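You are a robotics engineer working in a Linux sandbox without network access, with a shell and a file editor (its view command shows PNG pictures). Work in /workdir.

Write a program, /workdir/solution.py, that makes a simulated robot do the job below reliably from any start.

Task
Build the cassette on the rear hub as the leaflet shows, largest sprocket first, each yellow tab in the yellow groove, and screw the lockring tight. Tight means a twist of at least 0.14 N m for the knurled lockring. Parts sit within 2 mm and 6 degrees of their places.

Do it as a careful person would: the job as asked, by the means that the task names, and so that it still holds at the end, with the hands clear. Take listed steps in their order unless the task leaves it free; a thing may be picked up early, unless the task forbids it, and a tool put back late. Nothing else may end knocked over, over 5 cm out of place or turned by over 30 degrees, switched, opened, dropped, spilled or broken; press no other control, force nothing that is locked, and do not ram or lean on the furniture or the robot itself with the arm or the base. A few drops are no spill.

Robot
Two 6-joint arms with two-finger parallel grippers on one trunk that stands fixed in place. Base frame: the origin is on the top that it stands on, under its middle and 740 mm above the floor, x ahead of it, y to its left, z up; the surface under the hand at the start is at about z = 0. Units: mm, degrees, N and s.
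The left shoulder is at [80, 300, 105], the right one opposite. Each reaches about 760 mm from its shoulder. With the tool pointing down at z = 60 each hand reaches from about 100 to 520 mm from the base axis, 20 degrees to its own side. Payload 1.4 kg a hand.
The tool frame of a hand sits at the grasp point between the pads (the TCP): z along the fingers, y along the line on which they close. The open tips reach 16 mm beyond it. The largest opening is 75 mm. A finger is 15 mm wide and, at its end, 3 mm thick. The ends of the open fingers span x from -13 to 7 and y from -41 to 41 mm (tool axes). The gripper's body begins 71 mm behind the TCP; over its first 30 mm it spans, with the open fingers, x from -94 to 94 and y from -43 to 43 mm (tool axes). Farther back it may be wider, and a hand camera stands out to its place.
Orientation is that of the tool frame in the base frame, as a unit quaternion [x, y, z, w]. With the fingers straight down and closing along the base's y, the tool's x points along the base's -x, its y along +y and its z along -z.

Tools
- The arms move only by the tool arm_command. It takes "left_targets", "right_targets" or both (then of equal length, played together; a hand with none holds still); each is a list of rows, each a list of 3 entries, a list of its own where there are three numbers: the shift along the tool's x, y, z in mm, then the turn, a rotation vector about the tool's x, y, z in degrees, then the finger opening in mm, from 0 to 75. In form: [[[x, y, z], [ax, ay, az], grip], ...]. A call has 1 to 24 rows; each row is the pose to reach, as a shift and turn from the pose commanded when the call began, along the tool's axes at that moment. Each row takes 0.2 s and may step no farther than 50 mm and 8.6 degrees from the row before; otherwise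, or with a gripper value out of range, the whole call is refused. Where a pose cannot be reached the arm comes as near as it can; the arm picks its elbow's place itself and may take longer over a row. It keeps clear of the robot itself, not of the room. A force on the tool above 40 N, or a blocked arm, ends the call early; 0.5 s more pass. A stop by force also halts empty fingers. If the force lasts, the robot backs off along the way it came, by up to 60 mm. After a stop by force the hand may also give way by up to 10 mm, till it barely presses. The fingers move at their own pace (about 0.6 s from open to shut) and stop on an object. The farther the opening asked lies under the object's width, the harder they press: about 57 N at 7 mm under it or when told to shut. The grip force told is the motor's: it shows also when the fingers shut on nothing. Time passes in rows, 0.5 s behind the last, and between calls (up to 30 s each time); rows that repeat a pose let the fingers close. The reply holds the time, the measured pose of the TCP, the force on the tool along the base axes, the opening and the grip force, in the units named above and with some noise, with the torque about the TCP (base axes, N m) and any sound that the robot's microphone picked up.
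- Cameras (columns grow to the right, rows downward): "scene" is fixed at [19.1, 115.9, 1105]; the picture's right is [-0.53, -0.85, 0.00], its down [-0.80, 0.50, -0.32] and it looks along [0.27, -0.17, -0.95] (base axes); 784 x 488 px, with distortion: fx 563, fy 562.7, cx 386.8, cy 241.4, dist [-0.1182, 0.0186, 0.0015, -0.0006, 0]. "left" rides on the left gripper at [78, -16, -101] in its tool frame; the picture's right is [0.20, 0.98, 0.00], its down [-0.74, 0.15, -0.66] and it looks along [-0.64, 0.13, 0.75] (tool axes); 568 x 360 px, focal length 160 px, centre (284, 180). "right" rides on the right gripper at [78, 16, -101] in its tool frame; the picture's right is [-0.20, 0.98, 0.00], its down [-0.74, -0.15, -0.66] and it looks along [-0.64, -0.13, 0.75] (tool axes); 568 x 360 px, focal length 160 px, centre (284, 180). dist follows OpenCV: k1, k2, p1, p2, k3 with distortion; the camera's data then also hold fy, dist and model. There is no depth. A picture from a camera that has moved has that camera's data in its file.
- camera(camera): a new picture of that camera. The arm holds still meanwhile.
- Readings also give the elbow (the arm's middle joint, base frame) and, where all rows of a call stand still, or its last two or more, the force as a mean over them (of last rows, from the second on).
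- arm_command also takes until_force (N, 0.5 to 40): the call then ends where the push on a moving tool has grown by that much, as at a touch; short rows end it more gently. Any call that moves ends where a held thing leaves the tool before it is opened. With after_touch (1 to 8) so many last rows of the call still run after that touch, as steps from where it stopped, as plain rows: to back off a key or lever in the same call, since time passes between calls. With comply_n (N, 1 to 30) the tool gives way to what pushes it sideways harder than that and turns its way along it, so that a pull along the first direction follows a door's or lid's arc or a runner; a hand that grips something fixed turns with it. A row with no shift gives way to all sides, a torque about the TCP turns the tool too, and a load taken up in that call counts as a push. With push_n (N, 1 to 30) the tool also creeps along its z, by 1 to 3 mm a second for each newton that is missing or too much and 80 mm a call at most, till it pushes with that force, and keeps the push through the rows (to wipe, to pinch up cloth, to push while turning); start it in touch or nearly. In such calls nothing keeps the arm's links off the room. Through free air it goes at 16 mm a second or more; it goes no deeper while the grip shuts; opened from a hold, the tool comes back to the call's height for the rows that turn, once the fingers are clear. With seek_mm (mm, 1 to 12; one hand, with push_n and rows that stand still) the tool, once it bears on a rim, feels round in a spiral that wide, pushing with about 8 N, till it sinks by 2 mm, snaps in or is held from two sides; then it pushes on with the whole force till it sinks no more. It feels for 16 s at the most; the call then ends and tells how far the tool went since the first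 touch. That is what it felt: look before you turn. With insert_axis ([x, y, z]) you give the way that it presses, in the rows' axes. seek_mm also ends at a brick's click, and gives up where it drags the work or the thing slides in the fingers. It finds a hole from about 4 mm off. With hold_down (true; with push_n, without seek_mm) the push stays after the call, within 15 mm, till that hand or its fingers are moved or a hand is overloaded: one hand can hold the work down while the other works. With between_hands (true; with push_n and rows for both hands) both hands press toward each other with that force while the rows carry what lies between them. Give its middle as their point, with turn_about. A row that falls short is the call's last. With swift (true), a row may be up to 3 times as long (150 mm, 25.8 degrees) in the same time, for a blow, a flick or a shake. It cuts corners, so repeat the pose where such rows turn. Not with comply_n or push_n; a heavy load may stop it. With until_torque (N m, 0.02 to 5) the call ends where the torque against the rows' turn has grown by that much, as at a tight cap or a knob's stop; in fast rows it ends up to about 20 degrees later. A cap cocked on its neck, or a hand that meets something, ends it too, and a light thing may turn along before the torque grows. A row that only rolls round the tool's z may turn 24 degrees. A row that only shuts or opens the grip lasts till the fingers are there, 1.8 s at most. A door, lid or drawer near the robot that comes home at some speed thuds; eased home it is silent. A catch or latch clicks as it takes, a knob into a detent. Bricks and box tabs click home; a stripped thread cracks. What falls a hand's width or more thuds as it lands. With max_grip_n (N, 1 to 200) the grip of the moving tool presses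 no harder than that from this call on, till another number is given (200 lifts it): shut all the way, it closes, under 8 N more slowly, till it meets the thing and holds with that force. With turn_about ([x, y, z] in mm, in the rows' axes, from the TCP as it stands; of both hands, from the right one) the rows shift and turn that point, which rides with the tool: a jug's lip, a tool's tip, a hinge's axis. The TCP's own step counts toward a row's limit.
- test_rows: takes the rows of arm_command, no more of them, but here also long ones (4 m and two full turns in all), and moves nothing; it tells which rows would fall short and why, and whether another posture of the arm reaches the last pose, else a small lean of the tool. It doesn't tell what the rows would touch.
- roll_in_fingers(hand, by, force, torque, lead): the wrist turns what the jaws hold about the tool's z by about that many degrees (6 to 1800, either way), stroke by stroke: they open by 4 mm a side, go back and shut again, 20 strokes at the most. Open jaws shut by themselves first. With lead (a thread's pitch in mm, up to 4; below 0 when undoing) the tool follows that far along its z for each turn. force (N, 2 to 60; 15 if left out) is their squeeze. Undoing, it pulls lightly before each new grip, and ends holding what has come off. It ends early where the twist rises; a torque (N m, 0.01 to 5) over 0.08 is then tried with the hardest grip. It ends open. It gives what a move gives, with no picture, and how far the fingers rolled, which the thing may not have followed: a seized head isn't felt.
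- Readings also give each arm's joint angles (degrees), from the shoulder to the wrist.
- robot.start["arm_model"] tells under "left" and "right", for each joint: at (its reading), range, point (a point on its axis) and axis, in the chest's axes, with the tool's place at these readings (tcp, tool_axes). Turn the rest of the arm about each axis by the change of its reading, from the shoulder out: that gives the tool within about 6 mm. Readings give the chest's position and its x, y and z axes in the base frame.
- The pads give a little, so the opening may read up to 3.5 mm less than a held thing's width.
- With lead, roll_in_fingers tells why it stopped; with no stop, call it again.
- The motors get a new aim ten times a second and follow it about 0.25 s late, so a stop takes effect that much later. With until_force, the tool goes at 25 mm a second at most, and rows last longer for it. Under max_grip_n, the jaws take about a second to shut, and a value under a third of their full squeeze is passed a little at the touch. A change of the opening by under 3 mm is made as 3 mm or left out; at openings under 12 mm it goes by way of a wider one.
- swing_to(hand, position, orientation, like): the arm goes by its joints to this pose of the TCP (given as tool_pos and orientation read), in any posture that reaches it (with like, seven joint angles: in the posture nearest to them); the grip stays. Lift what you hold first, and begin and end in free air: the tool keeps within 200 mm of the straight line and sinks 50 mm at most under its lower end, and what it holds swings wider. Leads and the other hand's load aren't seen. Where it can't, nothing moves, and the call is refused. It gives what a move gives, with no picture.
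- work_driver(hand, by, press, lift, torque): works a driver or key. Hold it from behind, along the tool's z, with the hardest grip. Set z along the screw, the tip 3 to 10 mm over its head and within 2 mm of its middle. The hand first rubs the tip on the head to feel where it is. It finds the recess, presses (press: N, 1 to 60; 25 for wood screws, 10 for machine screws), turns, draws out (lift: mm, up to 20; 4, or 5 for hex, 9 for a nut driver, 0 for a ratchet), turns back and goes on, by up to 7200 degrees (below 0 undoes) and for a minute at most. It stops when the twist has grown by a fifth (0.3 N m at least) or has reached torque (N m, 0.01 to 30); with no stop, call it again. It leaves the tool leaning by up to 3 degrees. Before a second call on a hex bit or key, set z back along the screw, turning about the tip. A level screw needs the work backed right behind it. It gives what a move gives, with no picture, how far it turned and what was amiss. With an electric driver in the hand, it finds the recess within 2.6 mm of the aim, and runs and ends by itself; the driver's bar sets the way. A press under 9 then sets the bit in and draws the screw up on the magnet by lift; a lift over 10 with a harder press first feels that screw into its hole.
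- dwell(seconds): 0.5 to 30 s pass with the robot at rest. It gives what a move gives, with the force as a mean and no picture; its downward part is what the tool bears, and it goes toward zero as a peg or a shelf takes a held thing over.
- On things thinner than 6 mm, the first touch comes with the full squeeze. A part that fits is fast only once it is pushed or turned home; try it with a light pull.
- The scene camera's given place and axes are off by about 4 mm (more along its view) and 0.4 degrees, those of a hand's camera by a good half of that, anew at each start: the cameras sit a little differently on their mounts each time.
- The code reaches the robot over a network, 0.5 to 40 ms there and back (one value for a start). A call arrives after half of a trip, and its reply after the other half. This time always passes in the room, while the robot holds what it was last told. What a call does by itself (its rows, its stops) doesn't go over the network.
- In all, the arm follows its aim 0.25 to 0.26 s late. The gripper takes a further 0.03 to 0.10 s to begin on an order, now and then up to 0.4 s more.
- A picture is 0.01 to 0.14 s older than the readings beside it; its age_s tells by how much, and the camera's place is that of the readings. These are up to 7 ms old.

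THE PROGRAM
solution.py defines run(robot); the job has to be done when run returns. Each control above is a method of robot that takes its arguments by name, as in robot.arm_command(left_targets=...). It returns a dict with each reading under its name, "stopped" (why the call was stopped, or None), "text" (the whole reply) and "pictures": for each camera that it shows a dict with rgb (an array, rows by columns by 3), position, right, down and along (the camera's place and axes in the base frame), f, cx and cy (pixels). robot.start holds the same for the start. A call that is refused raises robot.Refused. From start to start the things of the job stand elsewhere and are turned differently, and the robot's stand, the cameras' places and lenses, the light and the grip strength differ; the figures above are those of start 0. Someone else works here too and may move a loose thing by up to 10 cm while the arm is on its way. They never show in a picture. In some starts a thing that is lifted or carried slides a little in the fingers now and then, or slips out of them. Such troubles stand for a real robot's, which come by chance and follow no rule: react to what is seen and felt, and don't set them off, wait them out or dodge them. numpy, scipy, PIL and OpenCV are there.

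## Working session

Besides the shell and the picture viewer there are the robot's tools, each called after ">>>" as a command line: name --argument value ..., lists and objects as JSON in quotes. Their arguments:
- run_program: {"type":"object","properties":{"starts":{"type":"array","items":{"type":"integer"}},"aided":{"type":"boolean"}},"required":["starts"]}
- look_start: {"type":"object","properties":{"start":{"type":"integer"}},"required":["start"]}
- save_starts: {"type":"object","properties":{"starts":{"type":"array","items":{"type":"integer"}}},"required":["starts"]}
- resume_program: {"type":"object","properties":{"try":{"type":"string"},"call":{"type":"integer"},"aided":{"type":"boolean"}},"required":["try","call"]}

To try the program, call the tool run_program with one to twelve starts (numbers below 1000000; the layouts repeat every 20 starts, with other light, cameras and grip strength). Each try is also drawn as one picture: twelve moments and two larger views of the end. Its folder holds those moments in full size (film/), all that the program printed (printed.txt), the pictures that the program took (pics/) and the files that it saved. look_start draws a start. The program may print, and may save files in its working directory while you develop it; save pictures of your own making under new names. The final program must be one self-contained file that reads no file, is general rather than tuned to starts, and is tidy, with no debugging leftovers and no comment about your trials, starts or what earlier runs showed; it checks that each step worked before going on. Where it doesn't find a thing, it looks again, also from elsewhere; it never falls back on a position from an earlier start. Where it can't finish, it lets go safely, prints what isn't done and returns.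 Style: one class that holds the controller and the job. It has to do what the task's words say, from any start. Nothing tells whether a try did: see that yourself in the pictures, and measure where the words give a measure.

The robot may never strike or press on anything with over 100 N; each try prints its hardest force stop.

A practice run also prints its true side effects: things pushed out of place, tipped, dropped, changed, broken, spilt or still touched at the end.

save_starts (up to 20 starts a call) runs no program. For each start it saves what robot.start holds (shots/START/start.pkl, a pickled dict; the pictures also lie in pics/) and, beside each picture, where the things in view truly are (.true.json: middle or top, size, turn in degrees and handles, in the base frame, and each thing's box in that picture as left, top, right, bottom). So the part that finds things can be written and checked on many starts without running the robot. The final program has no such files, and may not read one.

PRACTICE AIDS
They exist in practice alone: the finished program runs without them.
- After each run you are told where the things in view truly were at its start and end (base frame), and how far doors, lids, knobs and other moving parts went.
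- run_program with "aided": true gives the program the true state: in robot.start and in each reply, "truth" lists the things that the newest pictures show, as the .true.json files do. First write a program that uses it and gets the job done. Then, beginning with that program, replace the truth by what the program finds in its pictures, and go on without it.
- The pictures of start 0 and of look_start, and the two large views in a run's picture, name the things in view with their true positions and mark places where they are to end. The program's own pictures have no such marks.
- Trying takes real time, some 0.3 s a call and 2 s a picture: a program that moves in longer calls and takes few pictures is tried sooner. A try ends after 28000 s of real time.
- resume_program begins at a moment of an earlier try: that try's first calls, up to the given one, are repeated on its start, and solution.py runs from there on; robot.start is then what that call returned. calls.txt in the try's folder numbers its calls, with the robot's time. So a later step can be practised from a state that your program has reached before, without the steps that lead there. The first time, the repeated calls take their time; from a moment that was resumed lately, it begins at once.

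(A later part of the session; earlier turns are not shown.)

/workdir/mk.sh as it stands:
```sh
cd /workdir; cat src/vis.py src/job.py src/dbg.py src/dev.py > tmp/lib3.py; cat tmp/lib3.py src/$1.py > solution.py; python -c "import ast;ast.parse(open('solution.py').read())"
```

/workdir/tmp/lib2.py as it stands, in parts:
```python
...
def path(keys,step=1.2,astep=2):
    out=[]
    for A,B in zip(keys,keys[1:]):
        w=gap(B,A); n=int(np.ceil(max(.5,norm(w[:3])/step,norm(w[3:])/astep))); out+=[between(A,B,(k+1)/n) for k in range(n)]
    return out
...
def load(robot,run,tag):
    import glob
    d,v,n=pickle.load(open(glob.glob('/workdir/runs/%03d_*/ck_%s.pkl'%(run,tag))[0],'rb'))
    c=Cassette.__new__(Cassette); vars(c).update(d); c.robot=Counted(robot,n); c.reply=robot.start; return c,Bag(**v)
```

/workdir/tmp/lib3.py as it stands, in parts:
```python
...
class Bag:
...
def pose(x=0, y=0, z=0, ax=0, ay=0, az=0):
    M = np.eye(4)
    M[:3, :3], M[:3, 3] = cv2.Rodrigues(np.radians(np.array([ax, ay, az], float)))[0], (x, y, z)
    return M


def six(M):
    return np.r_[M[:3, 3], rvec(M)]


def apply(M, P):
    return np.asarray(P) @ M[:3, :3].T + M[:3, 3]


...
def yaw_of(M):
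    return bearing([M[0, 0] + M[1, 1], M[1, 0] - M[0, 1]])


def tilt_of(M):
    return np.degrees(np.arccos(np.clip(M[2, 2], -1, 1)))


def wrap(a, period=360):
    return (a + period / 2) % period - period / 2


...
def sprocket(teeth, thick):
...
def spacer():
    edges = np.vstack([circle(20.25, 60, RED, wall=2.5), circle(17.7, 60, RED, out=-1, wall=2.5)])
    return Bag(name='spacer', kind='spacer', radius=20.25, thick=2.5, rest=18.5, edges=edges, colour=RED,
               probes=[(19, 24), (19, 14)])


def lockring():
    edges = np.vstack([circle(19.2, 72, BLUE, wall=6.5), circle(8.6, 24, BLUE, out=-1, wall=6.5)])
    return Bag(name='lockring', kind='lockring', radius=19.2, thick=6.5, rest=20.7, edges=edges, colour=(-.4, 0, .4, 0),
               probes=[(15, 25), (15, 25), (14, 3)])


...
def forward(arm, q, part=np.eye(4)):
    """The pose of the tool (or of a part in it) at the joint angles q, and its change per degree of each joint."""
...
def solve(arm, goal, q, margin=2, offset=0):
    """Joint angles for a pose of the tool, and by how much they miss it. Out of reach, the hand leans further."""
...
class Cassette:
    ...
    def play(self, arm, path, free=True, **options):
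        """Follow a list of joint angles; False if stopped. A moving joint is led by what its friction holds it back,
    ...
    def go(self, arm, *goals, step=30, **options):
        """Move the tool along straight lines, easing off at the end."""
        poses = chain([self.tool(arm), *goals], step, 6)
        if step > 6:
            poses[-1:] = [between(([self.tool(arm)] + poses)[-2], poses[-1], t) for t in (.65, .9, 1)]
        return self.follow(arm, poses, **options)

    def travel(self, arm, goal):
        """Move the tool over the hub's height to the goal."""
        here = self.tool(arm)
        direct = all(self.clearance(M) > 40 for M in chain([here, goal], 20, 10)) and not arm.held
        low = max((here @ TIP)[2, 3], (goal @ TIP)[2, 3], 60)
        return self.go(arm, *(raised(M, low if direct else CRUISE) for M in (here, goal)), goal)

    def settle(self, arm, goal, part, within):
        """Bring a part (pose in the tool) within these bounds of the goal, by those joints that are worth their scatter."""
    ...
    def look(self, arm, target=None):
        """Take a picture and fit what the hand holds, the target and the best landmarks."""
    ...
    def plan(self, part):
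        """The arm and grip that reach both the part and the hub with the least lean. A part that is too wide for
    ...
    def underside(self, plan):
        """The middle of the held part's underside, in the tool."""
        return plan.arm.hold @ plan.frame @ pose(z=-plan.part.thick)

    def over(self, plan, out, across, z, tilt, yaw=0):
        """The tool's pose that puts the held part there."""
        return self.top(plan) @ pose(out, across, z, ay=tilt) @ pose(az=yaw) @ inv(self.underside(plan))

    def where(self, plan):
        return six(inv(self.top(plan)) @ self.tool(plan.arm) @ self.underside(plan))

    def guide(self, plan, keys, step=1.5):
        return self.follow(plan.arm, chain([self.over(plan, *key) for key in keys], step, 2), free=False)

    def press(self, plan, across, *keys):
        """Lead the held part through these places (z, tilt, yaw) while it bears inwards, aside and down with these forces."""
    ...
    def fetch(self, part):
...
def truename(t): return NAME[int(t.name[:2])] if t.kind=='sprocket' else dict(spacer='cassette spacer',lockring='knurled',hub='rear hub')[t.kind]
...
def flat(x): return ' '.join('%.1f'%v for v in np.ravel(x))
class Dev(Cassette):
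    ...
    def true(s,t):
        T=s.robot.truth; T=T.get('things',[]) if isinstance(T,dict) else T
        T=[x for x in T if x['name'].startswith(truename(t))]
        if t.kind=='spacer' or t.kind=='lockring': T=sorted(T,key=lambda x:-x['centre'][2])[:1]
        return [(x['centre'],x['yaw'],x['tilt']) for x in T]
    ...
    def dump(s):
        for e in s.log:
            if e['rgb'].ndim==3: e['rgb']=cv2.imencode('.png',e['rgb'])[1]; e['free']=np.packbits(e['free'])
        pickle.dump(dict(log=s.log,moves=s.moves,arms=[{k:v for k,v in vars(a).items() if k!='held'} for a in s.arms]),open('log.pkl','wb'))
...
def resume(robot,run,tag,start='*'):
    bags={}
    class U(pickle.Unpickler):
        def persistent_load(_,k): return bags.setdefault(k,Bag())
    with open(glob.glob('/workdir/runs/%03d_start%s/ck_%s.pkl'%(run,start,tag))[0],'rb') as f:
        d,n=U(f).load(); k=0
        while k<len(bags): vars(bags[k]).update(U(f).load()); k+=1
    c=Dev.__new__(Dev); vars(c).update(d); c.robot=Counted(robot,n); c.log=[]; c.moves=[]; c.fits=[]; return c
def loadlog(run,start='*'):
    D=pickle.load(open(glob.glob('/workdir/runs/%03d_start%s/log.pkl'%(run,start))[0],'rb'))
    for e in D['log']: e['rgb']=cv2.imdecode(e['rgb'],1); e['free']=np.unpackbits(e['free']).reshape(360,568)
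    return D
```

View /workdir/tmp/a.png

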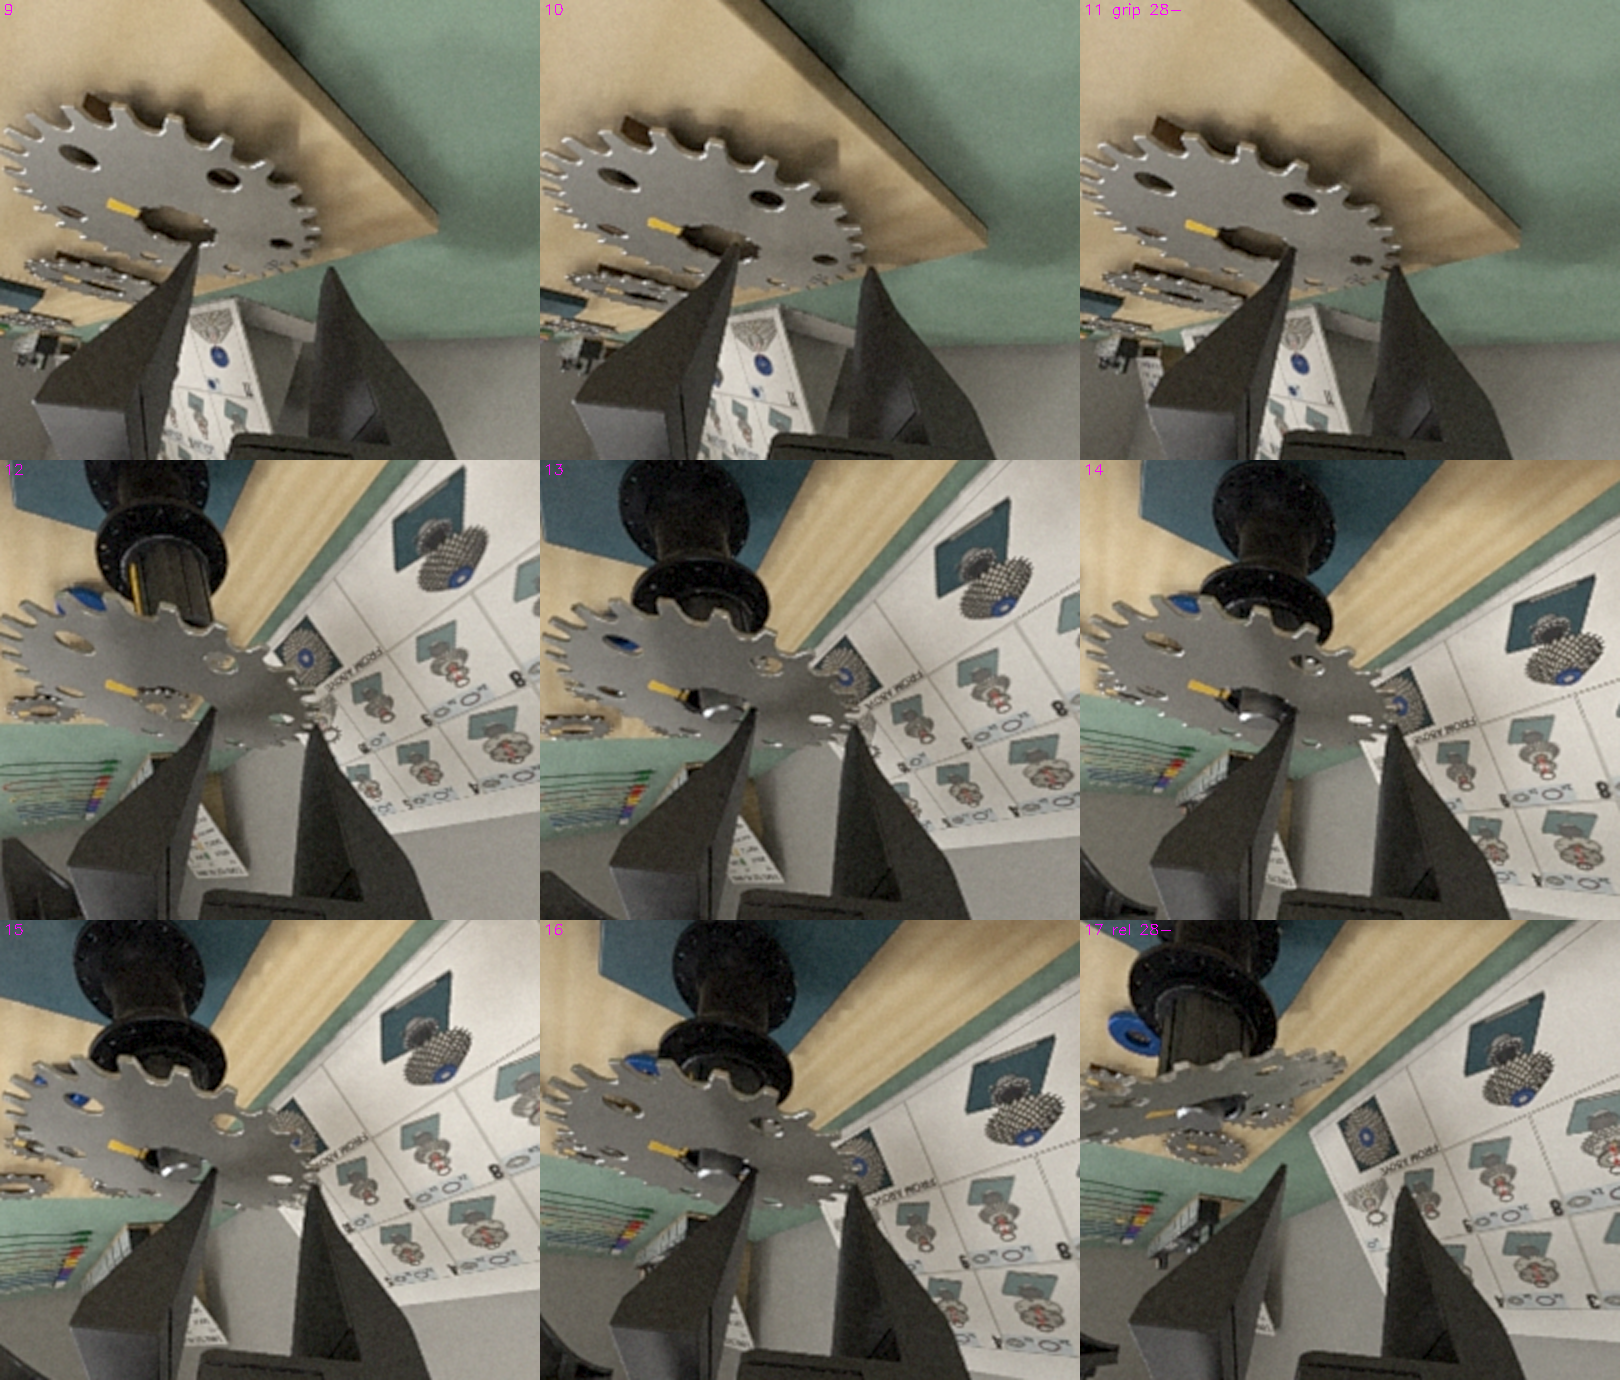

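```bash
cd /workdir; cat > tmp/c.py <<'E'
import sys; sys.path.insert(0,'tmp')
from lib3 import *
# c.py run start [a:b] : believed vs true pose of held part (hub-relative, base axes)
L=loadlog(int(sys.argv[1]),sys.argv[2])['log']; a,b=map(int,sys.argv[3].split(':')) if len(sys.argv)>3 else (0,999)
for i,e in list(enumerate(L))[a:b]:
    if not e['held']: continue
    T=e['truth']; T=T.get('things',[]) if isinstance(T,dict) else T
    t=sprocket(int(e['held'][:2]),4.3 if e['held'][:2]=='12' else 1.8) if e['held'][0].isdigit() else spacer() if e['held']=='spacer' else lockring()
    c=[x for x in T if x['name'].startswith(truename(t))]; H=e['things'][0][1]
    if not c: continue
    c=max(c,key=lambda x:x['centre'][2]); h=np.array([50*round(H[0,3]/50)+.3,50*round((H[1,3]+130)/50)-130-.2,140.8])
    P=e['pose']@inv(e['mount'])@e['hold']; bb=apply(P,[0,0,-t.thick/2])-H[:3,3]
    f=dict(e['fits'])
    print(i,e['n'],e['held'][:3],'bel',flat(bb),'yaw %.1f tilt %.1f'%(wrap(yaw_of(P)-yaw_of(H)),tilt_of(P)),'| true',flat(c['centre']-h),c['yaw']+90,c['tilt'],'| w %.1f sc %.2f %.2f'%(e['width'],f['held']['score'],f['slid']['score']),'slid',flat(six(inv(f['held']['M'])@f['slid']['M'])))
E
python tmp/c.py 38 0; python tmp/c.py 38 2 | grep -v spa; python - <<'E'
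import pickle,numpy as np
s=pickle.load(open('/workdir/shots/0/start.pkl','rb')); print(s['arm_model']['left'])
E
```

```text
12 42 28- bel -5.9 -0.4 31.9 yaw -0.9 tilt 19.5 | true -6.3 -1.8 30.2 0.0 20 | w 41.8 sc 0.46 0.47 slid 0.4 -0.3 0.2 0.0 -0.1 -0.3
13 45 28- bel -2.3 0.3 3.8 yaw -3.0 tilt 19.2 | true -1.3 -0.8 3.2 -1.0 20 | w 40.7 sc 0.53 0.54 slid -0.6 1.4 -0.7 0.3 0.1 0.2
14 60 28- bel -1.8 1.6 1.5 yaw -0.7 tilt 5.4 | true -1.3 -0.8 1.2 0.0 6 | w 40.7 sc 0.51 0.53 slid -0.7 1.1 -0.8 -0.0 0.1 0.6
15 63 28- bel -2.0 0.9 4.8 yaw 0.4 tilt 20.0 | true -1.3 0.2 4.2 2.0 20 | w 40.7 sc 0.51 0.51 slid -0.8 1.3 -0.8 0.1 0.2 0.5
16 76 28- bel -0.8 -0.5 1.9 yaw -0.2 tilt 5.2 | true -0.3 -1.8 1.2 0.0 6 | w 40.7 sc 0.49 0.51 slid -0.8 1.5 -0.8 0.1 0.3 0.3
14 49 28- bel -5.4 1.2 31.3 yaw -1.1 tilt 20.1 | true -6.3 0.2 30.2 -1.0 21 | w 41.8 sc 0.89 0.90 slid 0.0 0.2 -0.3 0.2 -0.1 0.0
15 52 28- bel -3.9 0.2 3.9 yaw 0.1 tilt 20.3 | true -3.3 0.2 3.2 1.0 21 | w 41.8 sc 0.93 0.93 slid 0.0 0.3 -0.4 0.2 -0.0 -0.0
16 60 28- bel -1.0 0.8 2.3 yaw 0.1 tilt 6.3 | true -1.3 0.2 1.2 1.0 7 | w 41.8 sc 0.92 0.92 slid 0.0 0.2 -0.3 0.1 -0.0 0.0
34 123 26- bel -2.6 -0.2 29.3 yaw 1.0 tilt 19.1 | true -3.3 1.2 29.2 0.0 20 | w 37.8 sc 0.49 0.49 slid 0.1 -0.3 -0.3 -0.3 0.0 0.1
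35 126 26- bel -5.6 -0.7 6.8 yaw -0.5 tilt 20.8 | true -5.3 0.2 6.2 -1.0 21 | w 37.8 sc 0.55 0.55 slid 0.1 -0.4 -0.4 -0.1 -0.1 0.0
36 135 26- bel 0.8 -1.8 3.1 yaw -0.1 tilt 5.0 | true 0.7 0.2 2.2 0.0 6 | w 37.8 sc 0.65 0.65 slid 0.1 -0.3 -0.3 -0.1 -0.1 0.1
37 138 26- bel -1.3 -0.7 5.2 yaw -0.0 tilt 20.1 | true -1.3 0.2 4.2 0.0 21 | w 37.8 sc 0.58 0.58 slid 0.1 -0.3 -0.4 -0.1 -0.1 0.0
38 146 26- bel 0.7 -1.5 2.7 yaw -0.2 tilt 5.7 | true -0.3 0.2 2.2 0.0 6 | w 37.8 sc 0.64 0.64 slid 0.1 -0.2 -0.2 -0.1 -0.0 0.1
52 194 24- bel -4.3 2.5 32.0 yaw -1.1 tilt 18.9 | true -4.3 2.2 32.2 0.0 20 | w 33.8 sc 0.80 0.80 slid -0.0 -0.0 0.0 0.0 -0.0 0.0
53 197 24- bel -2.9 0.9 6.5 yaw 0.5 tilt 20.4 | true -2.3 0.2 6.2 1.0 21 | w 33.8 sc 0.88 0.88 slid -0.0 0.0 -0.1 0.0 -0.0 0.0
54 204 24- bel 0.2 0.3 1.6 yaw -0.1 tilt 6.1 | true 0.7 0.2 2.2 0.0 6 | w 33.8 sc 0.80 0.80 slid 0.0 0.0 -0.0 -0.0 -0.0 -0.1
68 263 22- bel -5.7 -1.4 29.6 yaw 0.8 tilt 19.0 | true -6.3 -0.8 29.2 0.0 20 | w 29.5 sc 0.56 0.56 slid 0.1 -0.6 -0.7 -0.2 -0.1 0.1
69 266 22- bel -2.9 -1.4 7.5 yaw -0.1 tilt 20.1 | true -3.3 -0.8 7.2 -1.0 21 | w 29.5 sc 0.59 0.60 slid 0.1 -0.2 -0.3 -0.1 -0.2 0.1
70 276 22- bel 0.8 -0.7 2.5 yaw -0.1 tilt 7.6 | true 0.7 0.2 2.2 0.0 8 | w 29.5 sc 0.67 0.67 slid 0.1 -0.7 -0.7 -0.4 -0.2 0.1
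89 338 20- bel -3.7 0.7 36.0 yaw -0.3 tilt 20.2 | true -3.3 0.2 36.2 1.0 21 | w 25.6 sc 0.79 0.79 slid -0.0 0.2 -0.2 0.1 0.0 0.0
90 341 20- bel -1.7 -0.0 3.8 yaw 0.6 tilt 20.4 | true -1.3 0.2 4.2 1.0 21 | w 25.6 sc 0.83 0.83 slid 0.0 0.1 -0.2 0.1 -0.0 0.0
91 355 20- bel 4.8 2.6 3.9 yaw -0.2 tilt 5.6 | true 5.7 3.2 4.2 0.0 7 | w 25.6 sc 0.75 0.74 slid 0.0 -0.1 0.1 0.2 0.0 -0.1
92 358 20- bel -4.3 -0.1 7.1 yaw 0.2 tilt 20.9 | true -3.3 0.2 7.2 1.0 21 | w 25.6 sc 0.84 0.84 slid 0.0 -0.0 0.0 0.2 0.0 -0.0
93 367 20- bel 4.9 2.7 2.8 yaw 0.4 tilt 5.6 | true 4.7 2.2 3.2 0.0 6 | w 25.6 sc 0.75 0.75 slid -0.0 -0.5 0.6 0.4 -0.1 -0.0
94 370 20- bel -1.9 0.1 8.4 yaw 0.3 tilt 20.9 | true -1.3 0.2 9.2 1.0 21 | w 25.6 sc 0.85 0.86 slid 0.0 -0.0 0.0 0.3 0.0 -0.0
95 378 20- bel 7.3 1.6 4.0 yaw 0.7 tilt 7.4 | true 7.7 1.2 4.2 1.0 8 | w 25.6 sc 0.72 0.73 slid 0.0 -0.1 0.2 0.4 -0.0 -0.1
96 381 20- bel -3.6 0.1 7.4 yaw -0.2 tilt 20.0 | true -3.3 0.2 8.2 0.0 20 | w 25.6 sc 0.84 0.84 slid 0.0 -0.3 0.3 0.3 -0.0 0.0
97 390 20- bel 2.5 0.7 2.5 yaw 0.7 tilt 6.1 | true 2.7 1.2 3.2 1.0 6 | w 25.6 sc 0.76 0.77 slid 0.0 -1.0 1.0 -0.1 0.2 0.1
98 393 20- bel -1.8 1.6 7.4 yaw -0.1 tilt 20.6 | true -1.3 2.2 8.2 1.0 21 | w 25.6 sc 0.84 0.84 slid 0.0 -0.3 0.3 0.3 -0.1 -0.0
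99 401 20- bel 1.9 1.5 2.6 yaw 0.6 tilt 6.0 | true 2.7 2.2 3.2 1.0 7 | w 25.6 sc 0.76 0.77 slid 0.0 -1.0 1.1 0.3 0.0 0.1
{'at': [0.56, 25.28, 0.0, 76.52, 79.16, 89.55, 0.66], 'range': [[-148.0, 173.0], [-88.0, 118.0], [0.0, 0.0], [2.0, 175.0], [-88.0, 88.0], [2.0, 178.0], [-118.0, 118.0]], 'point': [[60.0, 300.0, -40.9], [80.0, 299.8, 0.0], [80.0, 299.8, 0.0], [192.7, 298.7, 238.8], [444.8, 296.2, 247.4], [483.1, 295.9, 172.7], [443.0, 296.0, 138.1]], 'axis': [[0.0, 0.0, -1.0], [0.0098, 1.0, 0.0], [0.0, 0.0, 0.0], [0.0098, 1.0, 0.0], [0.0098, 1.0, 0.0], [0.9998, -0.0098, -0.0167], [0.0168, 0.0077, 0.9998]], 'slides': [False, False, False, False, False, False, False], 'tcp': [396.8, 294.9, 7.9], 'tool_axes': [[-0.9999, -0.0017, 0.0168], [-0.0019, 1.0, -0.0076], [-0.0168, -0.0077, -0.9998]]}
```

```bash
cd /workdir; cat > tmp/w.py <<'E'
import sys; sys.path.insert(0,'tmp')
from lib3 import *
# w.py run start a:b : held part's underside (hub axes: x towards groove) after each move, and its aim
D=loadlog(int(sys.argv[1]),sys.argv[2]); a,b=map(int,sys.argv[3].split(':')); L=D['log']; A={x['side']:Bag(**x) for x in D['arms']}
for n,side,q0,aims,q,w,F,T in D['moves']:
    if not a<=n<b: continue
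    e=[e for e in L if e['n']<n and e['side']==side][-1]
    if not e['held']: continue
    th=4.3 if e['held'][:2]=='12' else 2.5 if e['held']=='spacer' else 1.8
    H=e['things'][0][1]; f=lambda q:six(inv(H)@forward(A[side],q+e['offset'],e['hold']@pose(z=-th))[0])
    print(n,len(aims),'at',flat(f(q)),'| aim',flat(f(aims[-1])),'| aim-q',flat(aims[-1]-q),'| F',flat(H[:3,:3].T@F),'w',w)
E
python tmp/w.py 38 2 340:402; echo; python tmp/w.py 38 2 196:205; python tmp/w.py 38 2 51:61
```

```text
340 1 at 2.1 0.8 3.5 -3.6 19.9 0.3 | aim 3.8 1.0 8.9 -3.2 20.7 0.4 | aim-q 0.3 -0.9 0.2 -0.0 0.4 0.2 | F -3.3 1.7 -0.1 w 25.6
342 3 at 1.6 -0.7 6.6 -3.4 20.0 0.2 | aim 4.9 -2.7 13.0 -3.1 20.1 -0.3 | aim-q 0.1 -0.9 -0.3 0.9 -0.2 -0.4 | F -1.7 -0.0 -0.1 w 25.6
343 1 at 0.6 -1.5 6.0 -3.5 20.1 0.4 | aim 1.3 -1.2 10.3 -3.2 20.3 0.3 | aim-q 0.1 -0.3 -0.5 0.5 -0.0 -0.1 | F -0.9 -0.3 0.0 w 25.6
344 3 at 2.7 -1.9 7.0 -3.5 19.8 0.2 | aim 4.9 -2.8 13.7 -2.6 19.7 0.2 | aim-q -0.1 -0.9 -0.3 0.6 -0.6 -0.0 | F -1.3 1.3 0.3 w 25.6
345 3 at 2.9 -0.8 7.0 -3.3 19.8 0.1 | aim 2.3 1.8 15.2 -1.6 20.4 0.2 | aim-q -0.1 -0.9 -0.4 -0.4 -0.7 -0.0 | F 0.5 -0.5 -1.4 w 25.6
346 3 at 3.2 1.4 8.4 -2.6 19.8 -0.1 | aim 2.8 2.4 15.5 -1.5 20.4 0.1 | aim-q -0.1 -0.7 -0.4 -0.0 -0.2 0.0 | F 1.4 -1.6 -1.0 w 25.6
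347 3 at 4.4 -1.0 7.9 -3.1 19.6 0.1 | aim 4.2 -2.3 12.2 -3.1 19.9 0.5 | aim-q -0.0 -0.3 -0.6 0.6 0.2 0.2 | F -0.3 1.2 -0.3 w 25.6
348 3 at 4.6 -0.1 8.0 -3.0 19.7 -0.0 | aim 2.6 2.4 12.7 -1.9 20.2 -0.2 | aim-q -0.1 -0.3 -0.4 -0.4 -0.4 -0.4 | F -0.1 -0.7 -1.5 w 25.6
349 3 at 4.2 0.5 8.2 -2.8 19.8 0.1 | aim 2.3 2.3 13.0 -2.0 20.4 0.1 | aim-q -0.1 -0.3 -0.6 -0.2 -0.1 -0.2 | F 0.6 -1.6 -1.9 w 25.6
350 1 at 4.3 0.3 8.3 -2.8 19.7 -0.0 | aim 3.9 0.6 12.5 -2.4 20.2 0.1 | aim-q 0.0 -0.4 -0.3 0.0 0.1 0.0 | F -0.5 -0.2 -0.2 w 25.6
351 4 at 3.1 -0.4 4.0 -3.4 19.3 0.1 | aim 3.1 1.4 0.4 -3.7 18.8 -0.3 | aim-q 0.1 0.8 -0.4 0.1 -0.2 -0.1 | F 1.1 -2.1 0.1 w 25.6
352 4 at -2.5 -2.7 2.7 -4.3 19.9 0.1 | aim -16.2 -7.1 0.9 -5.2 21.7 1.0 | aim-q -1.0 0.7 -0.1 -1.4 1.7 -0.8 | F 4.4 0.5 -0.7 w 25.6
353 8 at -2.3 -2.8 0.2 -4.2 19.6 0.4 | aim -14.1 -9.3 -3.4 -5.8 21.1 0.8 | aim-q -0.9 0.7 0.1 -1.0 1.9 -1.0 | F 1.6 2.0 3.8 w 25.6
354 6 at -7.3 -5.0 1.8 -1.2 6.5 0.9 | aim -16.8 -7.8 1.2 -1.9 8.1 0.6 | aim-q -0.5 0.6 -0.7 -0.5 1.3 -1.1 | F 1.9 -2.7 -2.2 w 25.6
356 8 at 3.1 -0.4 6.5 -4.2 18.8 -0.2 | aim 3.0 -0.1 11.2 -3.7 20.2 0.0 | aim-q 0.4 -1.2 0.9 -1.0 0.8 0.2 | F -1.3 1.7 0.5 w 25.6
357 1 at 5.2 1.6 6.6 -3.7 19.8 -0.4 | aim 4.9 2.1 12.2 -2.9 20.9 0.2 | aim-q 0.2 -1.1 0.5 -0.7 0.5 0.5 | F -2.0 1.5 0.6 w 25.6
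359 3 at 2.8 2.9 9.7 -3.3 21.2 0.3 | aim 1.8 3.6 17.3 -2.2 22.2 0.6 | aim-q -0.0 -1.1 0.0 -0.5 0.0 -0.0 | F -1.0 0.3 -0.8 w 25.6
360 3 at 3.9 -0.1 9.8 -3.7 20.8 0.2 | aim 3.9 0.1 10.0 -4.0 20.8 -0.0 | aim-q 0.1 0.2 -0.3 0.3 0.2 -0.1 | F 0.2 -1.1 -1.3 w 25.6
361 3 at 3.2 1.0 9.7 -3.7 21.0 0.2 | aim -0.9 2.3 9.3 -3.6 21.5 0.7 | aim-q -0.2 0.4 -0.4 -0.5 0.4 0.1 | F 1.2 -1.4 -1.6 w 25.6
362 1 at 3.4 1.0 10.1 -3.6 21.0 0.3 | aim 2.0 1.6 14.0 -3.1 21.5 0.6 | aim-q -0.1 -0.3 -0.3 -0.2 0.1 0.0 | F 1.0 0.1 -1.0 w 25.6
363 4 at 2.9 0.9 1.4 -4.8 20.1 0.1 | aim 1.1 3.0 -1.3 -4.7 19.9 0.3 | aim-q -0.1 0.6 -0.2 -0.4 -0.1 0.2 | F 1.3 -1.6 -0.6 w 25.6
364 4 at 0.7 -0.8 0.6 -4.2 19.2 0.2 | aim -16.6 -6.3 -2.3 -5.4 21.5 1.2 | aim-q -1.2 0.9 -0.1 -1.8 2.2 -1.1 | F 2.8 1.8 1.6 w 25.6
365 8 at 0.6 -0.7 -0.3 -4.1 18.8 -0.1 | aim -15.2 -7.8 -5.1 -5.9 21.1 1.1 | aim-q -1.1 0.7 0.6 -1.9 2.7 -0.7 | F 3.3 2.8 3.0 w 25.6
366 6 at -4.9 -3.6 0.5 -1.1 5.9 0.7 | aim -18.1 -6.1 -0.6 -1.9 8.0 0.8 | aim-q -0.6 0.9 -1.1 -0.8 1.8 -0.9 | F 2.6 0.3 1.7 w 25.6
368 8 at 3.0 -1.1 7.3 -4.1 19.5 0.1 | aim 2.2 0.0 12.7 -3.3 20.6 0.4 | aim-q 0.2 -0.9 0.2 -0.6 0.4 0.2 | F -1.6 2.8 0.1 w 25.6
369 1 at 3.0 1.5 9.0 -3.2 20.2 0.1 | aim 4.0 2.9 13.8 -2.5 21.2 0.5 | aim-q 0.4 -0.9 0.4 -0.5 0.6 0.6 | F -1.8 1.6 0.5 w 25.6
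371 3 at 2.5 0.0 7.9 -3.3 20.1 0.3 | aim 3.7 2.8 15.9 -1.8 20.8 0.4 | aim-q 0.2 -1.1 -0.2 -0.3 -0.3 0.1 | F -0.8 1.2 0.0 w 25.6
372 3 at 1.8 1.0 8.0 -3.1 20.2 0.7 | aim 0.4 3.6 12.3 -2.2 20.9 1.1 | aim-q 0.1 -0.4 -0.2 -0.6 0.0 0.3 | F 0.7 -0.9 -1.7 w 25.6
373 1 at 2.3 1.5 8.2 -3.0 20.3 0.5 | aim 1.2 2.2 12.0 -2.6 20.8 0.9 | aim-q 0.0 -0.2 -0.5 0.1 0.2 0.2 | F -0.7 1.5 -1.0 w 25.6
374 4 at 1.1 2.3 3.0 -3.5 19.9 0.4 | aim 0.6 3.9 -1.5 -4.0 19.5 0.4 | aim-q 0.1 1.0 -0.4 0.1 0.1 0.2 | F 1.4 -1.0 2.8 w 25.6
375 4 at -1.4 0.8 3.3 -3.9 19.7 0.2 | aim -18.5 -3.0 1.8 -4.9 22.1 1.2 | aim-q -1.1 1.0 -0.4 -1.7 2.1 -0.9 | F 4.4 0.1 1.0 w 25.6
376 8 at -1.2 0.5 3.0 -4.0 19.5 -0.0 | aim -15.0 -6.9 -5.3 -5.9 21.2 1.0 | aim-q -1.1 0.8 1.1 -1.9 2.3 -0.7 | F 2.8 1.0 5.9 w 25.6
377 6 at -9.3 -3.5 1.2 -1.4 7.2 0.8 | aim -17.7 -5.1 -0.9 -1.9 8.0 0.7 | aim-q -0.5 1.1 -1.2 -0.1 0.8 -0.8 | F 4.9 -2.7 -2.4 w 25.6
379 7 at 2.5 0.8 7.5 -4.0 19.5 0.0 | aim 2.5 2.2 12.4 -3.4 20.6 0.2 | aim-q 0.4 -0.8 0.2 -0.5 0.6 0.3 | F -1.9 2.4 1.7 w 25.6
380 1 at 5.1 2.1 8.0 -3.3 19.9 -0.3 | aim 4.6 3.5 13.4 -2.6 21.3 0.4 | aim-q 0.4 -1.0 0.4 -0.8 0.8 0.6 | F -0.6 -0.7 -1.3 w 25.6
382 3 at 2.1 4.0 10.3 -2.2 20.5 0.3 | aim 2.7 6.2 16.6 -1.0 21.0 0.6 | aim-q 0.1 -0.7 -0.3 -0.2 -0.2 0.3 | F -0.5 0.8 -0.2 w 25.6
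383 3 at 3.8 1.5 8.8 -3.0 20.0 0.1 | aim 3.4 1.5 6.6 -3.4 19.8 -0.2 | aim-q 0.0 0.4 -0.2 0.2 0.0 -0.3 | F 0.1 0.0 -1.4 w 25.6
384 3 at 3.5 2.5 8.1 -2.9 19.8 0.0 | aim 2.2 5.9 6.9 -2.5 20.0 -0.4 | aim-q 0.1 0.4 -0.2 -0.6 -0.2 -0.3 | F 0.8 -0.5 -0.2 w 25.6
385 1 at 2.7 1.5 8.2 -2.9 19.9 0.1 | aim 2.3 3.6 11.6 -2.5 20.5 0.2 | aim-q 0.2 -0.2 -0.4 -0.1 0.2 0.2 | F 1.6 -1.6 -2.9 w 25.6
386 4 at 1.9 2.0 2.3 -3.6 19.5 0.1 | aim 0.5 3.6 -1.9 -4.1 19.3 0.0 | aim-q 0.0 1.0 -0.5 0.1 0.1 0.0 | F 2.1 -2.1 -0.2 w 25.6
387 4 at 0.2 -0.9 1.8 -4.2 19.5 0.1 | aim -18.9 -3.6 1.5 -5.1 22.2 1.2 | aim-q -1.1 1.2 -1.0 -1.8 2.4 -1.0 | F 3.8 -0.8 0.1 w 25.6
388 8 at -0.7 -1.0 0.2 -4.5 19.4 -0.0 | aim -16.4 -6.4 -3.7 -5.9 21.5 1.0 | aim-q -1.1 0.9 0.1 -1.7 2.3 -0.8 | F 3.1 -0.7 0.6 w 25.6
389 6 at -3.7 -2.0 0.4 -1.4 6.3 0.5 | aim -18.5 -4.9 -1.3 -1.9 8.2 0.7 | aim-q -0.9 1.1 -1.2 -0.9 1.4 -1.1 | F 2.8 1.1 3.2 w 25.6
391 7 at 2.2 0.5 7.0 -4.0 19.6 -0.0 | aim 2.1 1.6 11.6 -3.7 20.7 0.3 | aim-q 0.4 -0.7 0.1 -0.4 0.8 0.3 | F -3.1 3.1 1.6 w 25.6
392 1 at 4.3 1.2 7.7 -3.5 20.2 -0.1 | aim 4.2 3.0 12.6 -2.9 21.3 0.5 | aim-q 0.4 -0.7 0.1 -0.5 0.7 0.6 | F -1.3 1.5 -1.0 w 25.6
394 3 at 2.8 2.7 7.6 -2.6 20.0 0.4 | aim 2.9 5.9 15.4 -1.0 20.8 0.6 | aim-q 0.1 -0.9 -0.3 -0.4 -0.3 0.2 | F -0.1 -0.0 -0.8 w 25.6
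395 3 at 2.9 1.6 7.5 -2.9 20.0 0.1 | aim 2.9 2.0 10.9 -2.7 20.4 -0.1 | aim-q 0.1 -0.2 -0.4 0.2 0.1 -0.2 | F -0.0 1.5 -1.0 w 25.6
396 1 at 2.7 1.6 7.5 -2.8 20.0 0.2 | aim 1.7 3.2 11.1 -2.4 20.7 0.3 | aim-q 0.2 -0.2 -0.4 -0.1 0.3 0.1 | F -0.3 -0.0 -2.0 w 25.6
397 4 at 3.0 1.7 0.9 -3.8 19.2 -0.1 | aim 0.6 4.2 -1.7 -3.8 19.4 0.1 | aim-q 0.0 0.7 -0.3 -0.4 0.1 0.1 | F -0.4 -1.5 -0.7 w 25.6
398 4 at -0.0 -0.9 0.3 -4.5 19.2 0.1 | aim -18.8 -3.3 1.6 -5.1 22.2 1.2 | aim-q -1.1 0.9 -0.8 -1.9 2.3 -1.0 | F 4.2 0.2 0.5 w 25.6
399 8 at 0.5 -0.6 -0.5 -4.7 18.7 -0.1 | aim -15.5 -7.1 -5.4 -6.1 21.3 0.9 | aim-q -1.0 0.3 1.3 -2.6 2.7 -0.9 | F 2.9 1.7 4.2 w 25.6
400 6 at -3.3 -2.8 0.4 -1.6 6.1 0.6 | aim -18.5 -4.3 -1.2 -1.8 8.2 0.6 | aim-q -0.8 1.1 -1.3 -1.1 1.4 -1.1 | F 4.1 -2.0 0.8 w 25.6

196 2 at 3.8 0.1 6.0 -3.8 20.1 -0.2 | aim 4.5 3.7 12.4 -2.4 20.9 0.3 | aim-q 0.3 -0.9 -0.0 -0.6 -0.2 0.6 | F -0.8 -0.0 -0.6 w 33.8
198 3 at 3.1 0.5 6.7 -3.7 20.1 0.4 | aim 2.0 4.1 16.6 -2.0 21.3 0.2 | aim-q 0.1 -1.0 -0.5 -0.5 -0.3 -0.3 | F 0.1 0.1 -1.1 w 33.8
199 1 at 2.0 -0.8 6.4 -3.9 20.2 0.6 | aim 1.3 2.1 9.5 -3.4 20.6 0.6 | aim-q 0.2 0.1 -0.8 0.1 -0.0 0.1 | F 0.8 0.7 -1.3 w 33.8
200 4 at 2.0 0.1 0.5 -4.5 19.4 0.3 | aim -0.7 1.9 -4.4 -5.0 19.4 0.5 | aim-q -0.0 1.1 -0.4 -0.3 0.3 0.1 | F 1.1 -1.4 1.3 w 33.8
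201 4 at 0.5 -1.3 -0.1 -4.4 19.3 0.1 | aim -15.9 -7.2 -7.8 -6.3 21.1 0.8 | aim-q -1.1 1.5 0.1 -1.7 2.2 -1.1 | F 3.5 2.3 4.0 w 33.8
202 8 at 0.4 -1.3 -0.3 -4.0 19.1 -0.3 | aim -15.9 -7.2 -7.8 -6.3 21.1 0.8 | aim-q -0.9 1.5 -0.0 -1.6 2.8 -0.6 | F 2.7 1.4 4.2 w 33.8
203 6 at -1.6 -2.0 -0.2 -1.2 6.0 0.0 | aim -18.0 -6.3 -4.5 -2.4 7.7 0.6 | aim-q -1.0 1.8 -1.7 -0.5 1.9 -1.0 | F 5.4 -1.4 -0.1 w 33.8
51 1 at 3.5 -0.0 3.6 -4.0 19.7 0.0 | aim 3.8 2.1 13.0 -3.0 21.2 0.4 | aim-q 0.4 -1.2 -0.2 -0.3 0.6 0.4 | F -2.4 1.6 -0.4 w 41.8
53 3 at 2.3 0.8 8.1 -3.3 20.8 0.1 | aim 1.4 1.4 17.8 -2.5 22.0 0.0 | aim-q 0.1 -0.8 -0.9 0.3 0.3 -0.3 | F -1.3 0.8 -0.9 w 41.8
54 3 at 3.3 -0.8 7.6 -3.5 20.5 0.2 | aim 2.5 -2.1 11.5 -4.0 21.1 0.3 | aim-q 0.1 0.0 -0.8 0.7 0.8 0.0 | F -0.6 1.7 -0.3 w 41.8
55 1 at 3.4 -0.8 7.1 -3.7 20.5 0.2 | aim 2.6 -0.3 11.3 -3.4 21.0 0.3 | aim-q 0.0 -0.2 -0.6 0.3 0.1 0.0 | F -1.6 1.4 -0.4 w 41.8
56 4 at 3.5 -1.0 1.5 -4.5 20.0 -0.1 | aim 1.7 0.7 -2.7 -5.0 19.6 -0.0 | aim-q 0.0 1.2 -0.8 0.3 0.1 0.1 | F 1.1 -1.8 -0.1 w 41.8
57 4 at 0.6 -1.9 0.8 -4.4 19.5 0.1 | aim -18.0 -6.2 -1.2 -5.6 21.8 1.0 | aim-q -1.2 1.4 -1.2 -1.2 2.2 -1.1 | F 3.0 1.3 1.3 w 41.8
58 8 at 0.4 -1.9 0.6 -4.3 19.1 -0.2 | aim -17.4 -6.8 -2.4 -5.8 21.6 0.9 | aim-q -1.0 1.1 -0.4 -1.7 2.6 -0.8 | F 2.2 1.9 3.3 w 41.8
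59 6 at -0.6 -2.5 -0.0 -1.4 6.5 0.4 | aim -17.1 -7.8 -3.7 -2.7 8.6 0.6 | aim-q -1.0 1.4 -1.5 -0.7 2.0 -1.3 | F 4.2 -1.7 -0.8 w 41.8
```

```bash
cd /workdir; cat src/y5.py; ls runs/038_start2/; cat > src/y7.py <<'E'
class T(Dev):
    def tr(s,a):
        c,y,t=s.true(a)[0]; return '(%s)'%flat(np.array(c)-[350.3,19.8,141.7])
    def trial(s,plan,D,P,end,across):
        arm, tilt = plan.arm, plan.tilt
        q = solve(arm, s.over(plan, 1 + tilt / 10, across, 1, tilt), arm.q, offset=arm.offset)[0] + arm.offset
        lift = np.eye(6)[1] / forward(arm, q, s.underside(plan))[1][2, 1]
        start = forward(arm, q + (3 + tilt / 5) * lift, s.underside(plan))[0]
        s.go(arm, start @ inv(s.underside(plan)), step=4)
        s.look(arm, s.hub)
        s.settle(arm, start, s.underside(plan), (1, .6, 2, 2, 2, 1.2))
        s.play(arm, [arm.q - lift * (s.where(plan)[2] + 1) * k / 4 for k in range(1, 5)], free=False)
        print('D',D,'P',P,'down',flat(s.where(plan)[:3]),end=' ')
        s.press(plan, 0, *np.linspace((0, tilt, 0, 0, 0, .5), (0, tilt, 0, P, 0, D), 4))
        s.press(plan, 0, *[(0, tilt, 2 * k, P, 2.5 * k, D) for k in (1, 1, -1, -1, .6, .6, -.6, 0)])
        w=s.where(plan); s.look(arm, s.hub)
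        print('| pulled',flat(w[:3]),'>',flat(s.where(plan)),s.tr(plan.part),end=' ')
        s.press(plan, 0, *np.linspace((0, tilt, 0, P, 0, D), (0, end, 0, P*.8, 0, D), 6))
        w=s.where(plan); s.look(arm, s.hub)
        print('| level',flat(w[:3]),'>',flat(s.where(plan)),s.tr(plan.part),'w',arm.width)
        out, aside, z, roll, tilt, _=s.where(plan)
        s.guide(plan, [(out, aside, z, tilt), (1, aside, 7, plan.tilt)], 3)
def run(robot):
    c=resume(robot,38,'8',2); c.__class__=T
    try:
        part=c.parts[8]; plan=c.fetch(part); arm=plan.arm
        c.travel(arm, c.over(plan, 0, 0, 32, plan.tilt)); c.look(arm, c.hub); c.go(arm, c.over(plan, 1, 0, 14, plan.tilt), step=10); print()
        for across in (0,1,-1):
            for D,P in ((1.5,3.5),(3,3.5),(4.5,3.5),(4.5,5),(6,5)): c.trial(plan,D,P,7,across)
    except Trouble as e: print('TROUBLE',e)
    finally: c.dump()
E
sh mk.sh y7
```

```text
def run(robot):
    c=resume(robot,32,'S',2)
    try: test(c)
    finally: c.dump()
def test(c):
    plan=c.plan0; part=plan.part; arm=plan.arm; L=np.linspace
    def show(tag): print(tag,flat(c.where(plan)[:5]),end=' | ')
    T=[-1,0,-2,.5,-2.5,1.5,-3.5,-1]
    for i,lat in enumerate(T):
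        t,d=20,3.5
        c.go(arm,c.over(plan,d+1,lat,10,t),step=4); c.look(arm,c.hub)
        c.settle(arm,c.top(plan)@pose(d+1,lat,8,ay=t),c.underside(plan),(1,.6,1.5,1.5,1.5,1)); print('\n',lat,end=' '); show('start')
        c.press(plan,lat,*L((d+1,7,t,0,0,0),(d+1,3,t,0,0,.3),3)); show('down')
        c.press(plan,lat,*L((d,3,t,0,0,.3),(1,3,t,0,3,.3),4)); show('pull')
        c.press(plan,lat,*L((1,2,t,0,3,.5),(1,0,t,0,4,2),3)); show('press')
        c.press(plan,lat,*L((1,0,t,0,4,2),(1,0,6,0,4,1.5),6)); show('level'); c.look(arm,c.hub); show('seen'); print(flat(c.top(plan)[:3,:3].T@c.moves[-1][6]),c.true(part),end='')
        if i==len(T)-1: break
        k=c.where(plan); c.guide(plan,[(k[0],k[1],k[2],8),(k[0]+1,k[1],k[2]+7,12)],3)
    c.jaws(arm,arm.width+9); arm.held=None; c.look(arm,c.hub); print(c.true(part))
calls.txt
ck_0.pkl
ck_1.pkl
ck_2.pkl
ck_3.pkl
ck_4.pkl
ck_5.pkl
ck_6.pkl
ck_7.pkl
ck_8.pkl
film
film.png
log.pkl
pics
printed.txt
solution.py
```

>>> resume_program --try "runs/038_start2" --call 326 --aided true

```text
start 2: the program ran to its end; ended at 660 s after 211 calls; force stops 0; side effects: cog is still touched; picture: runs/039_start2/film.png
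truly, at the start (base frame, mm): twenty eight tooth sprocket middle [425.0, 335.0, 17.0], turned -82.0 degrees; cassette spacer middle [226.0, 244.0, 17.0], turned -90.0 degrees; twenty six tooth sprocket middle [428.0, -298.0, 17.0], turned -104.0 degrees; cassette spacer middle [226.0, 169.0, 17.0], turned -90.0 degrees; twenty four tooth sprocket middle [435.0, 190.0, 17.0], turned -85.0 degrees; cassette spacer middle [226.0, 94.0, 17.0], turned -90.0 degrees; twenty two tooth sprocket middle [438.0, -160.0, 17.0], turned -73.0 degrees; cassette spacer middle [226.0, 19.0, 17.0], turned -90.0 degrees; twenty tooth sprocket middle [285.0, 350.0, 17.0], turned -99.0 degrees; cassette spacer middle [226.0, -56.0, 17.0], turned -90.0 degrees; eighteen tooth sprocket middle [295.0, -315.0, 17.0], turned -78.0 degrees; cassette spacer middle [226.0, -131.0, 17.0], turned -90.0 degrees; sixteen tooth sprocket middle [310.0, 235.0, 17.0], turned -96.0 degrees; cassette spacer middle [226.0, -206.0, 17.0], turned -90.0 degrees; fourteen tooth sprocket middle [320.0, -208.0, 17.0], turned -106.0 degrees; twelve tooth sprocket middle [320.0, 142.0, 18.0], turned -80.0 degrees
truly, at the end (base frame, mm): twenty eight tooth sprocket middle [352.0, 21.0, 106.0], turned -90.0 degrees; twenty six tooth sprocket middle [352.0, 21.0, 110.0], turned -90.0 degrees; twenty four tooth sprocket middle [352.0, 20.0, 115.0], turned -90.0 degrees; twenty two tooth sprocket middle [352.0, 20.0, 119.0], turned -90.0 degrees; twenty tooth sprocket middle [351.0, 23.0, 149.0], turned -90.0 degrees; cassette spacer middle [227.0, -55.0, 17.0], turned -90.0 degrees; eighteen tooth sprocket middle [296.0, -315.0, 17.0], turned -78.0 degrees; cassette spacer middle [227.0, -130.0, 17.0],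 turned -90.0 degrees; sixteen tooth sprocket middle [311.0, 235.0, 17.0], turned -96.0 degrees; cassette spacer middle [227.0, -205.0, 17.0], turned -90.0 degrees; fourteen tooth sprocket middle [321.0, -208.0, 17.0], turned -106.0 degrees; twelve tooth sprocket middle [321.0, 143.0, 18.0], turned -80.0 degrees; knurled lockring middle [288.0, -101.0, 15.0], turned -19.0 degrees; rear hub middle [352.0, 21.0, 79.0], turned -90.0 degrees; cassette board middle [351.0, 20.0, 8.0], turned -90.0 degrees; cassette leaflet middle [625.0, 20.0, 133.0], turned -90.0 degrees
;
D 1.5 P 3.5 down 2.8 -0.7 2.2 | pulled -1.3 -2.2 0.1 > 2.2 -0.2 0.3 0.5 19.2 -0.3 (-2.3 -0.8 0.3) | level 0.3 -1.0 0.1 > -0.2 -1.2 1.4 0.9 6.6 0.5 (0.7 0.2 1.3) w 25.6
D 3 P 3.5 down 3.2 -0.5 2.6 | pulled -0.6 -1.7 -0.5 > 1.9 -0.1 -0.1 2.4 19.0 -0.8 (-2.3 0.2 0.3) | level 0.1 -0.3 -0.0 > -0.3 -0.5 0.7 0.1 6.2 0.5 (0.7 0.2 1.3) w 25.6
D 4.5 P 3.5 down 2.5 -0.0 2.2 | pulled -1.8 -2.5 -1.2 > 2.0 0.3 -0.3 1.5 19.4 -1.2 (-1.3 0.2 0.3) | level -0.0 -0.1 -0.3 > -0.3 -0.1 0.2 0.2 6.6 0.5 (0.7 0.2 1.3) w 25.6
D 4.5 P 5 down 1.8 0.5 2.4 | pulled -2.7 -1.1 -2.4 > 0.1 1.0 -1.8 0.9 18.1 0.3 (-0.3 0.2 0.3) | level -0.6 0.3 -0.1 > -0.8 0.4 0.1 0.2 5.8 0.3 (1.7 1.2 2.3) w 25.6
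D 6 P 5 down 2.1 0.5 3.6 | pulled -3.6 -2.1 -3.5 > -0.0 1.0 -2.3 0.3 19.3 0.4 (-0.3 0.2 0.3) | level -3.5 -0.3 -0.4 > -3.8 -0.7 0.1 -0.6 5.8 0.8 (3.7 2.2 2.3) w 25.6
D 1.5 P 3.5 down 3.0 1.0 0.4 | pulled -1.5 -0.7 -1.3 > 1.4 0.8 -1.0 0.9 19.1 -0.3 (-1.3 0.2 1.3) | level -6.0 -0.2 0.6 > -7.6 -1.0 1.2 1.0 7.9 1.1 (7.7 4.2 3.3) w 25.6
D 3 P 3.5 down 2.9 1.9 1.7 | pulled -1.1 -0.6 -1.4 > 1.4 1.2 -1.1 0.6 19.7 0.2 (-1.3 0.2 1.3) | level -1.5 1.1 -0.8 > -1.8 1.1 -0.1 0.3 6.0 0.8 (2.7 1.2 2.3) w 25.6
D 4.5 P 3.5 down 2.9 0.8 0.6 | pulled -1.8 -0.8 -2.4 > 1.2 1.2 -1.3 1.0 19.9 -0.1 (-1.3 0.2 1.3) | level -1.5 1.6 -0.5 > -1.6 0.9 -0.0 0.3 6.2 0.5 (2.7 1.2 2.3) w 25.6
D 4.5 P 5 down 1.9 2.5 3.0 | pulled -1.3 -0.3 -1.7 > 1.3 1.3 -1.3 0.9 19.6 0.0 (-1.3 0.2 1.3) | level -1.5 1.4 -0.8 > -1.6 1.2 -0.3 0.2 6.2 0.4 (2.7 1.2 2.3) w 25.6
D 6 P 5 down 1.5 1.5 2.4 | pulled -2.4 -1.3 -2.1 > 1.1 1.2 -1.5 0.3 19.9 0.3 (-1.3 0.2 1.3) | level -3.8 0.1 -0.9 > -4.1 -0.5 0.2 0.8 6.2 0.7 (4.7 3.2 2.3) w 25.6
D 1.5 P 3.5 down 2.5 -1.1 0.9 | pulled -1.1 -0.3 -2.0 > 1.5 1.3 -1.2 0.7 19.5 -0.2 (-1.3 0.2 1.3) | level -5.7 0.0 0.6 > -7.4 -0.9 1.1 1.0 7.1 1.0 (8.7 4.2 3.3) w 25.6
D 3 P 3.5 down 2.7 0.1 -0.4 | pulled -1.1 -0.7 -1.8 > 1.4 1.3 -1.3 -0.2 19.9 -0.1 (-0.3 0.2 1.3) | level -1.2 1.7 -0.5 > -1.9 1.4 -0.2 0.7 6.2 0.4 (2.7 1.2 2.3) w 25.6
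D 4.5 P 3.5 down 2.6 0.1 0.1 | pulled -1.5 -1.0 -2.5 > 1.4 1.2 -1.4 0.9 19.5 0.2 (-0.3 0.2 1.3) | level -1.3 1.5 -0.5 > -1.5 1.4 -0.3 0.5 6.4 0.2 (2.7 1.2 2.3) w 25.6
D 4.5 P 5 down 3.3 0.4 1.3 | pulled -1.5 -0.9 -2.4 > 1.2 1.2 -1.4 1.4 19.3 0.2 (-0.3 0.2 1.3) | level -4.4 -0.1 -0.1 > -4.9 -0.4 0.3 1.2 6.4 0.6 (5.7 3.2 2.3) w 25.6
D 6 P 5 down 2.0 -0.1 -0.8 | pulled -1.6 -1.1 -2.6 > 1.1 1.0 -1.5 0.5 19.3 0.5 (-0.3 0.2 1.3) | level -1.7 1.1 -0.6 > -1.6 0.8 0.1 0.7 6.3 0.2 (2.7 1.2 2.3) w 25.6
```

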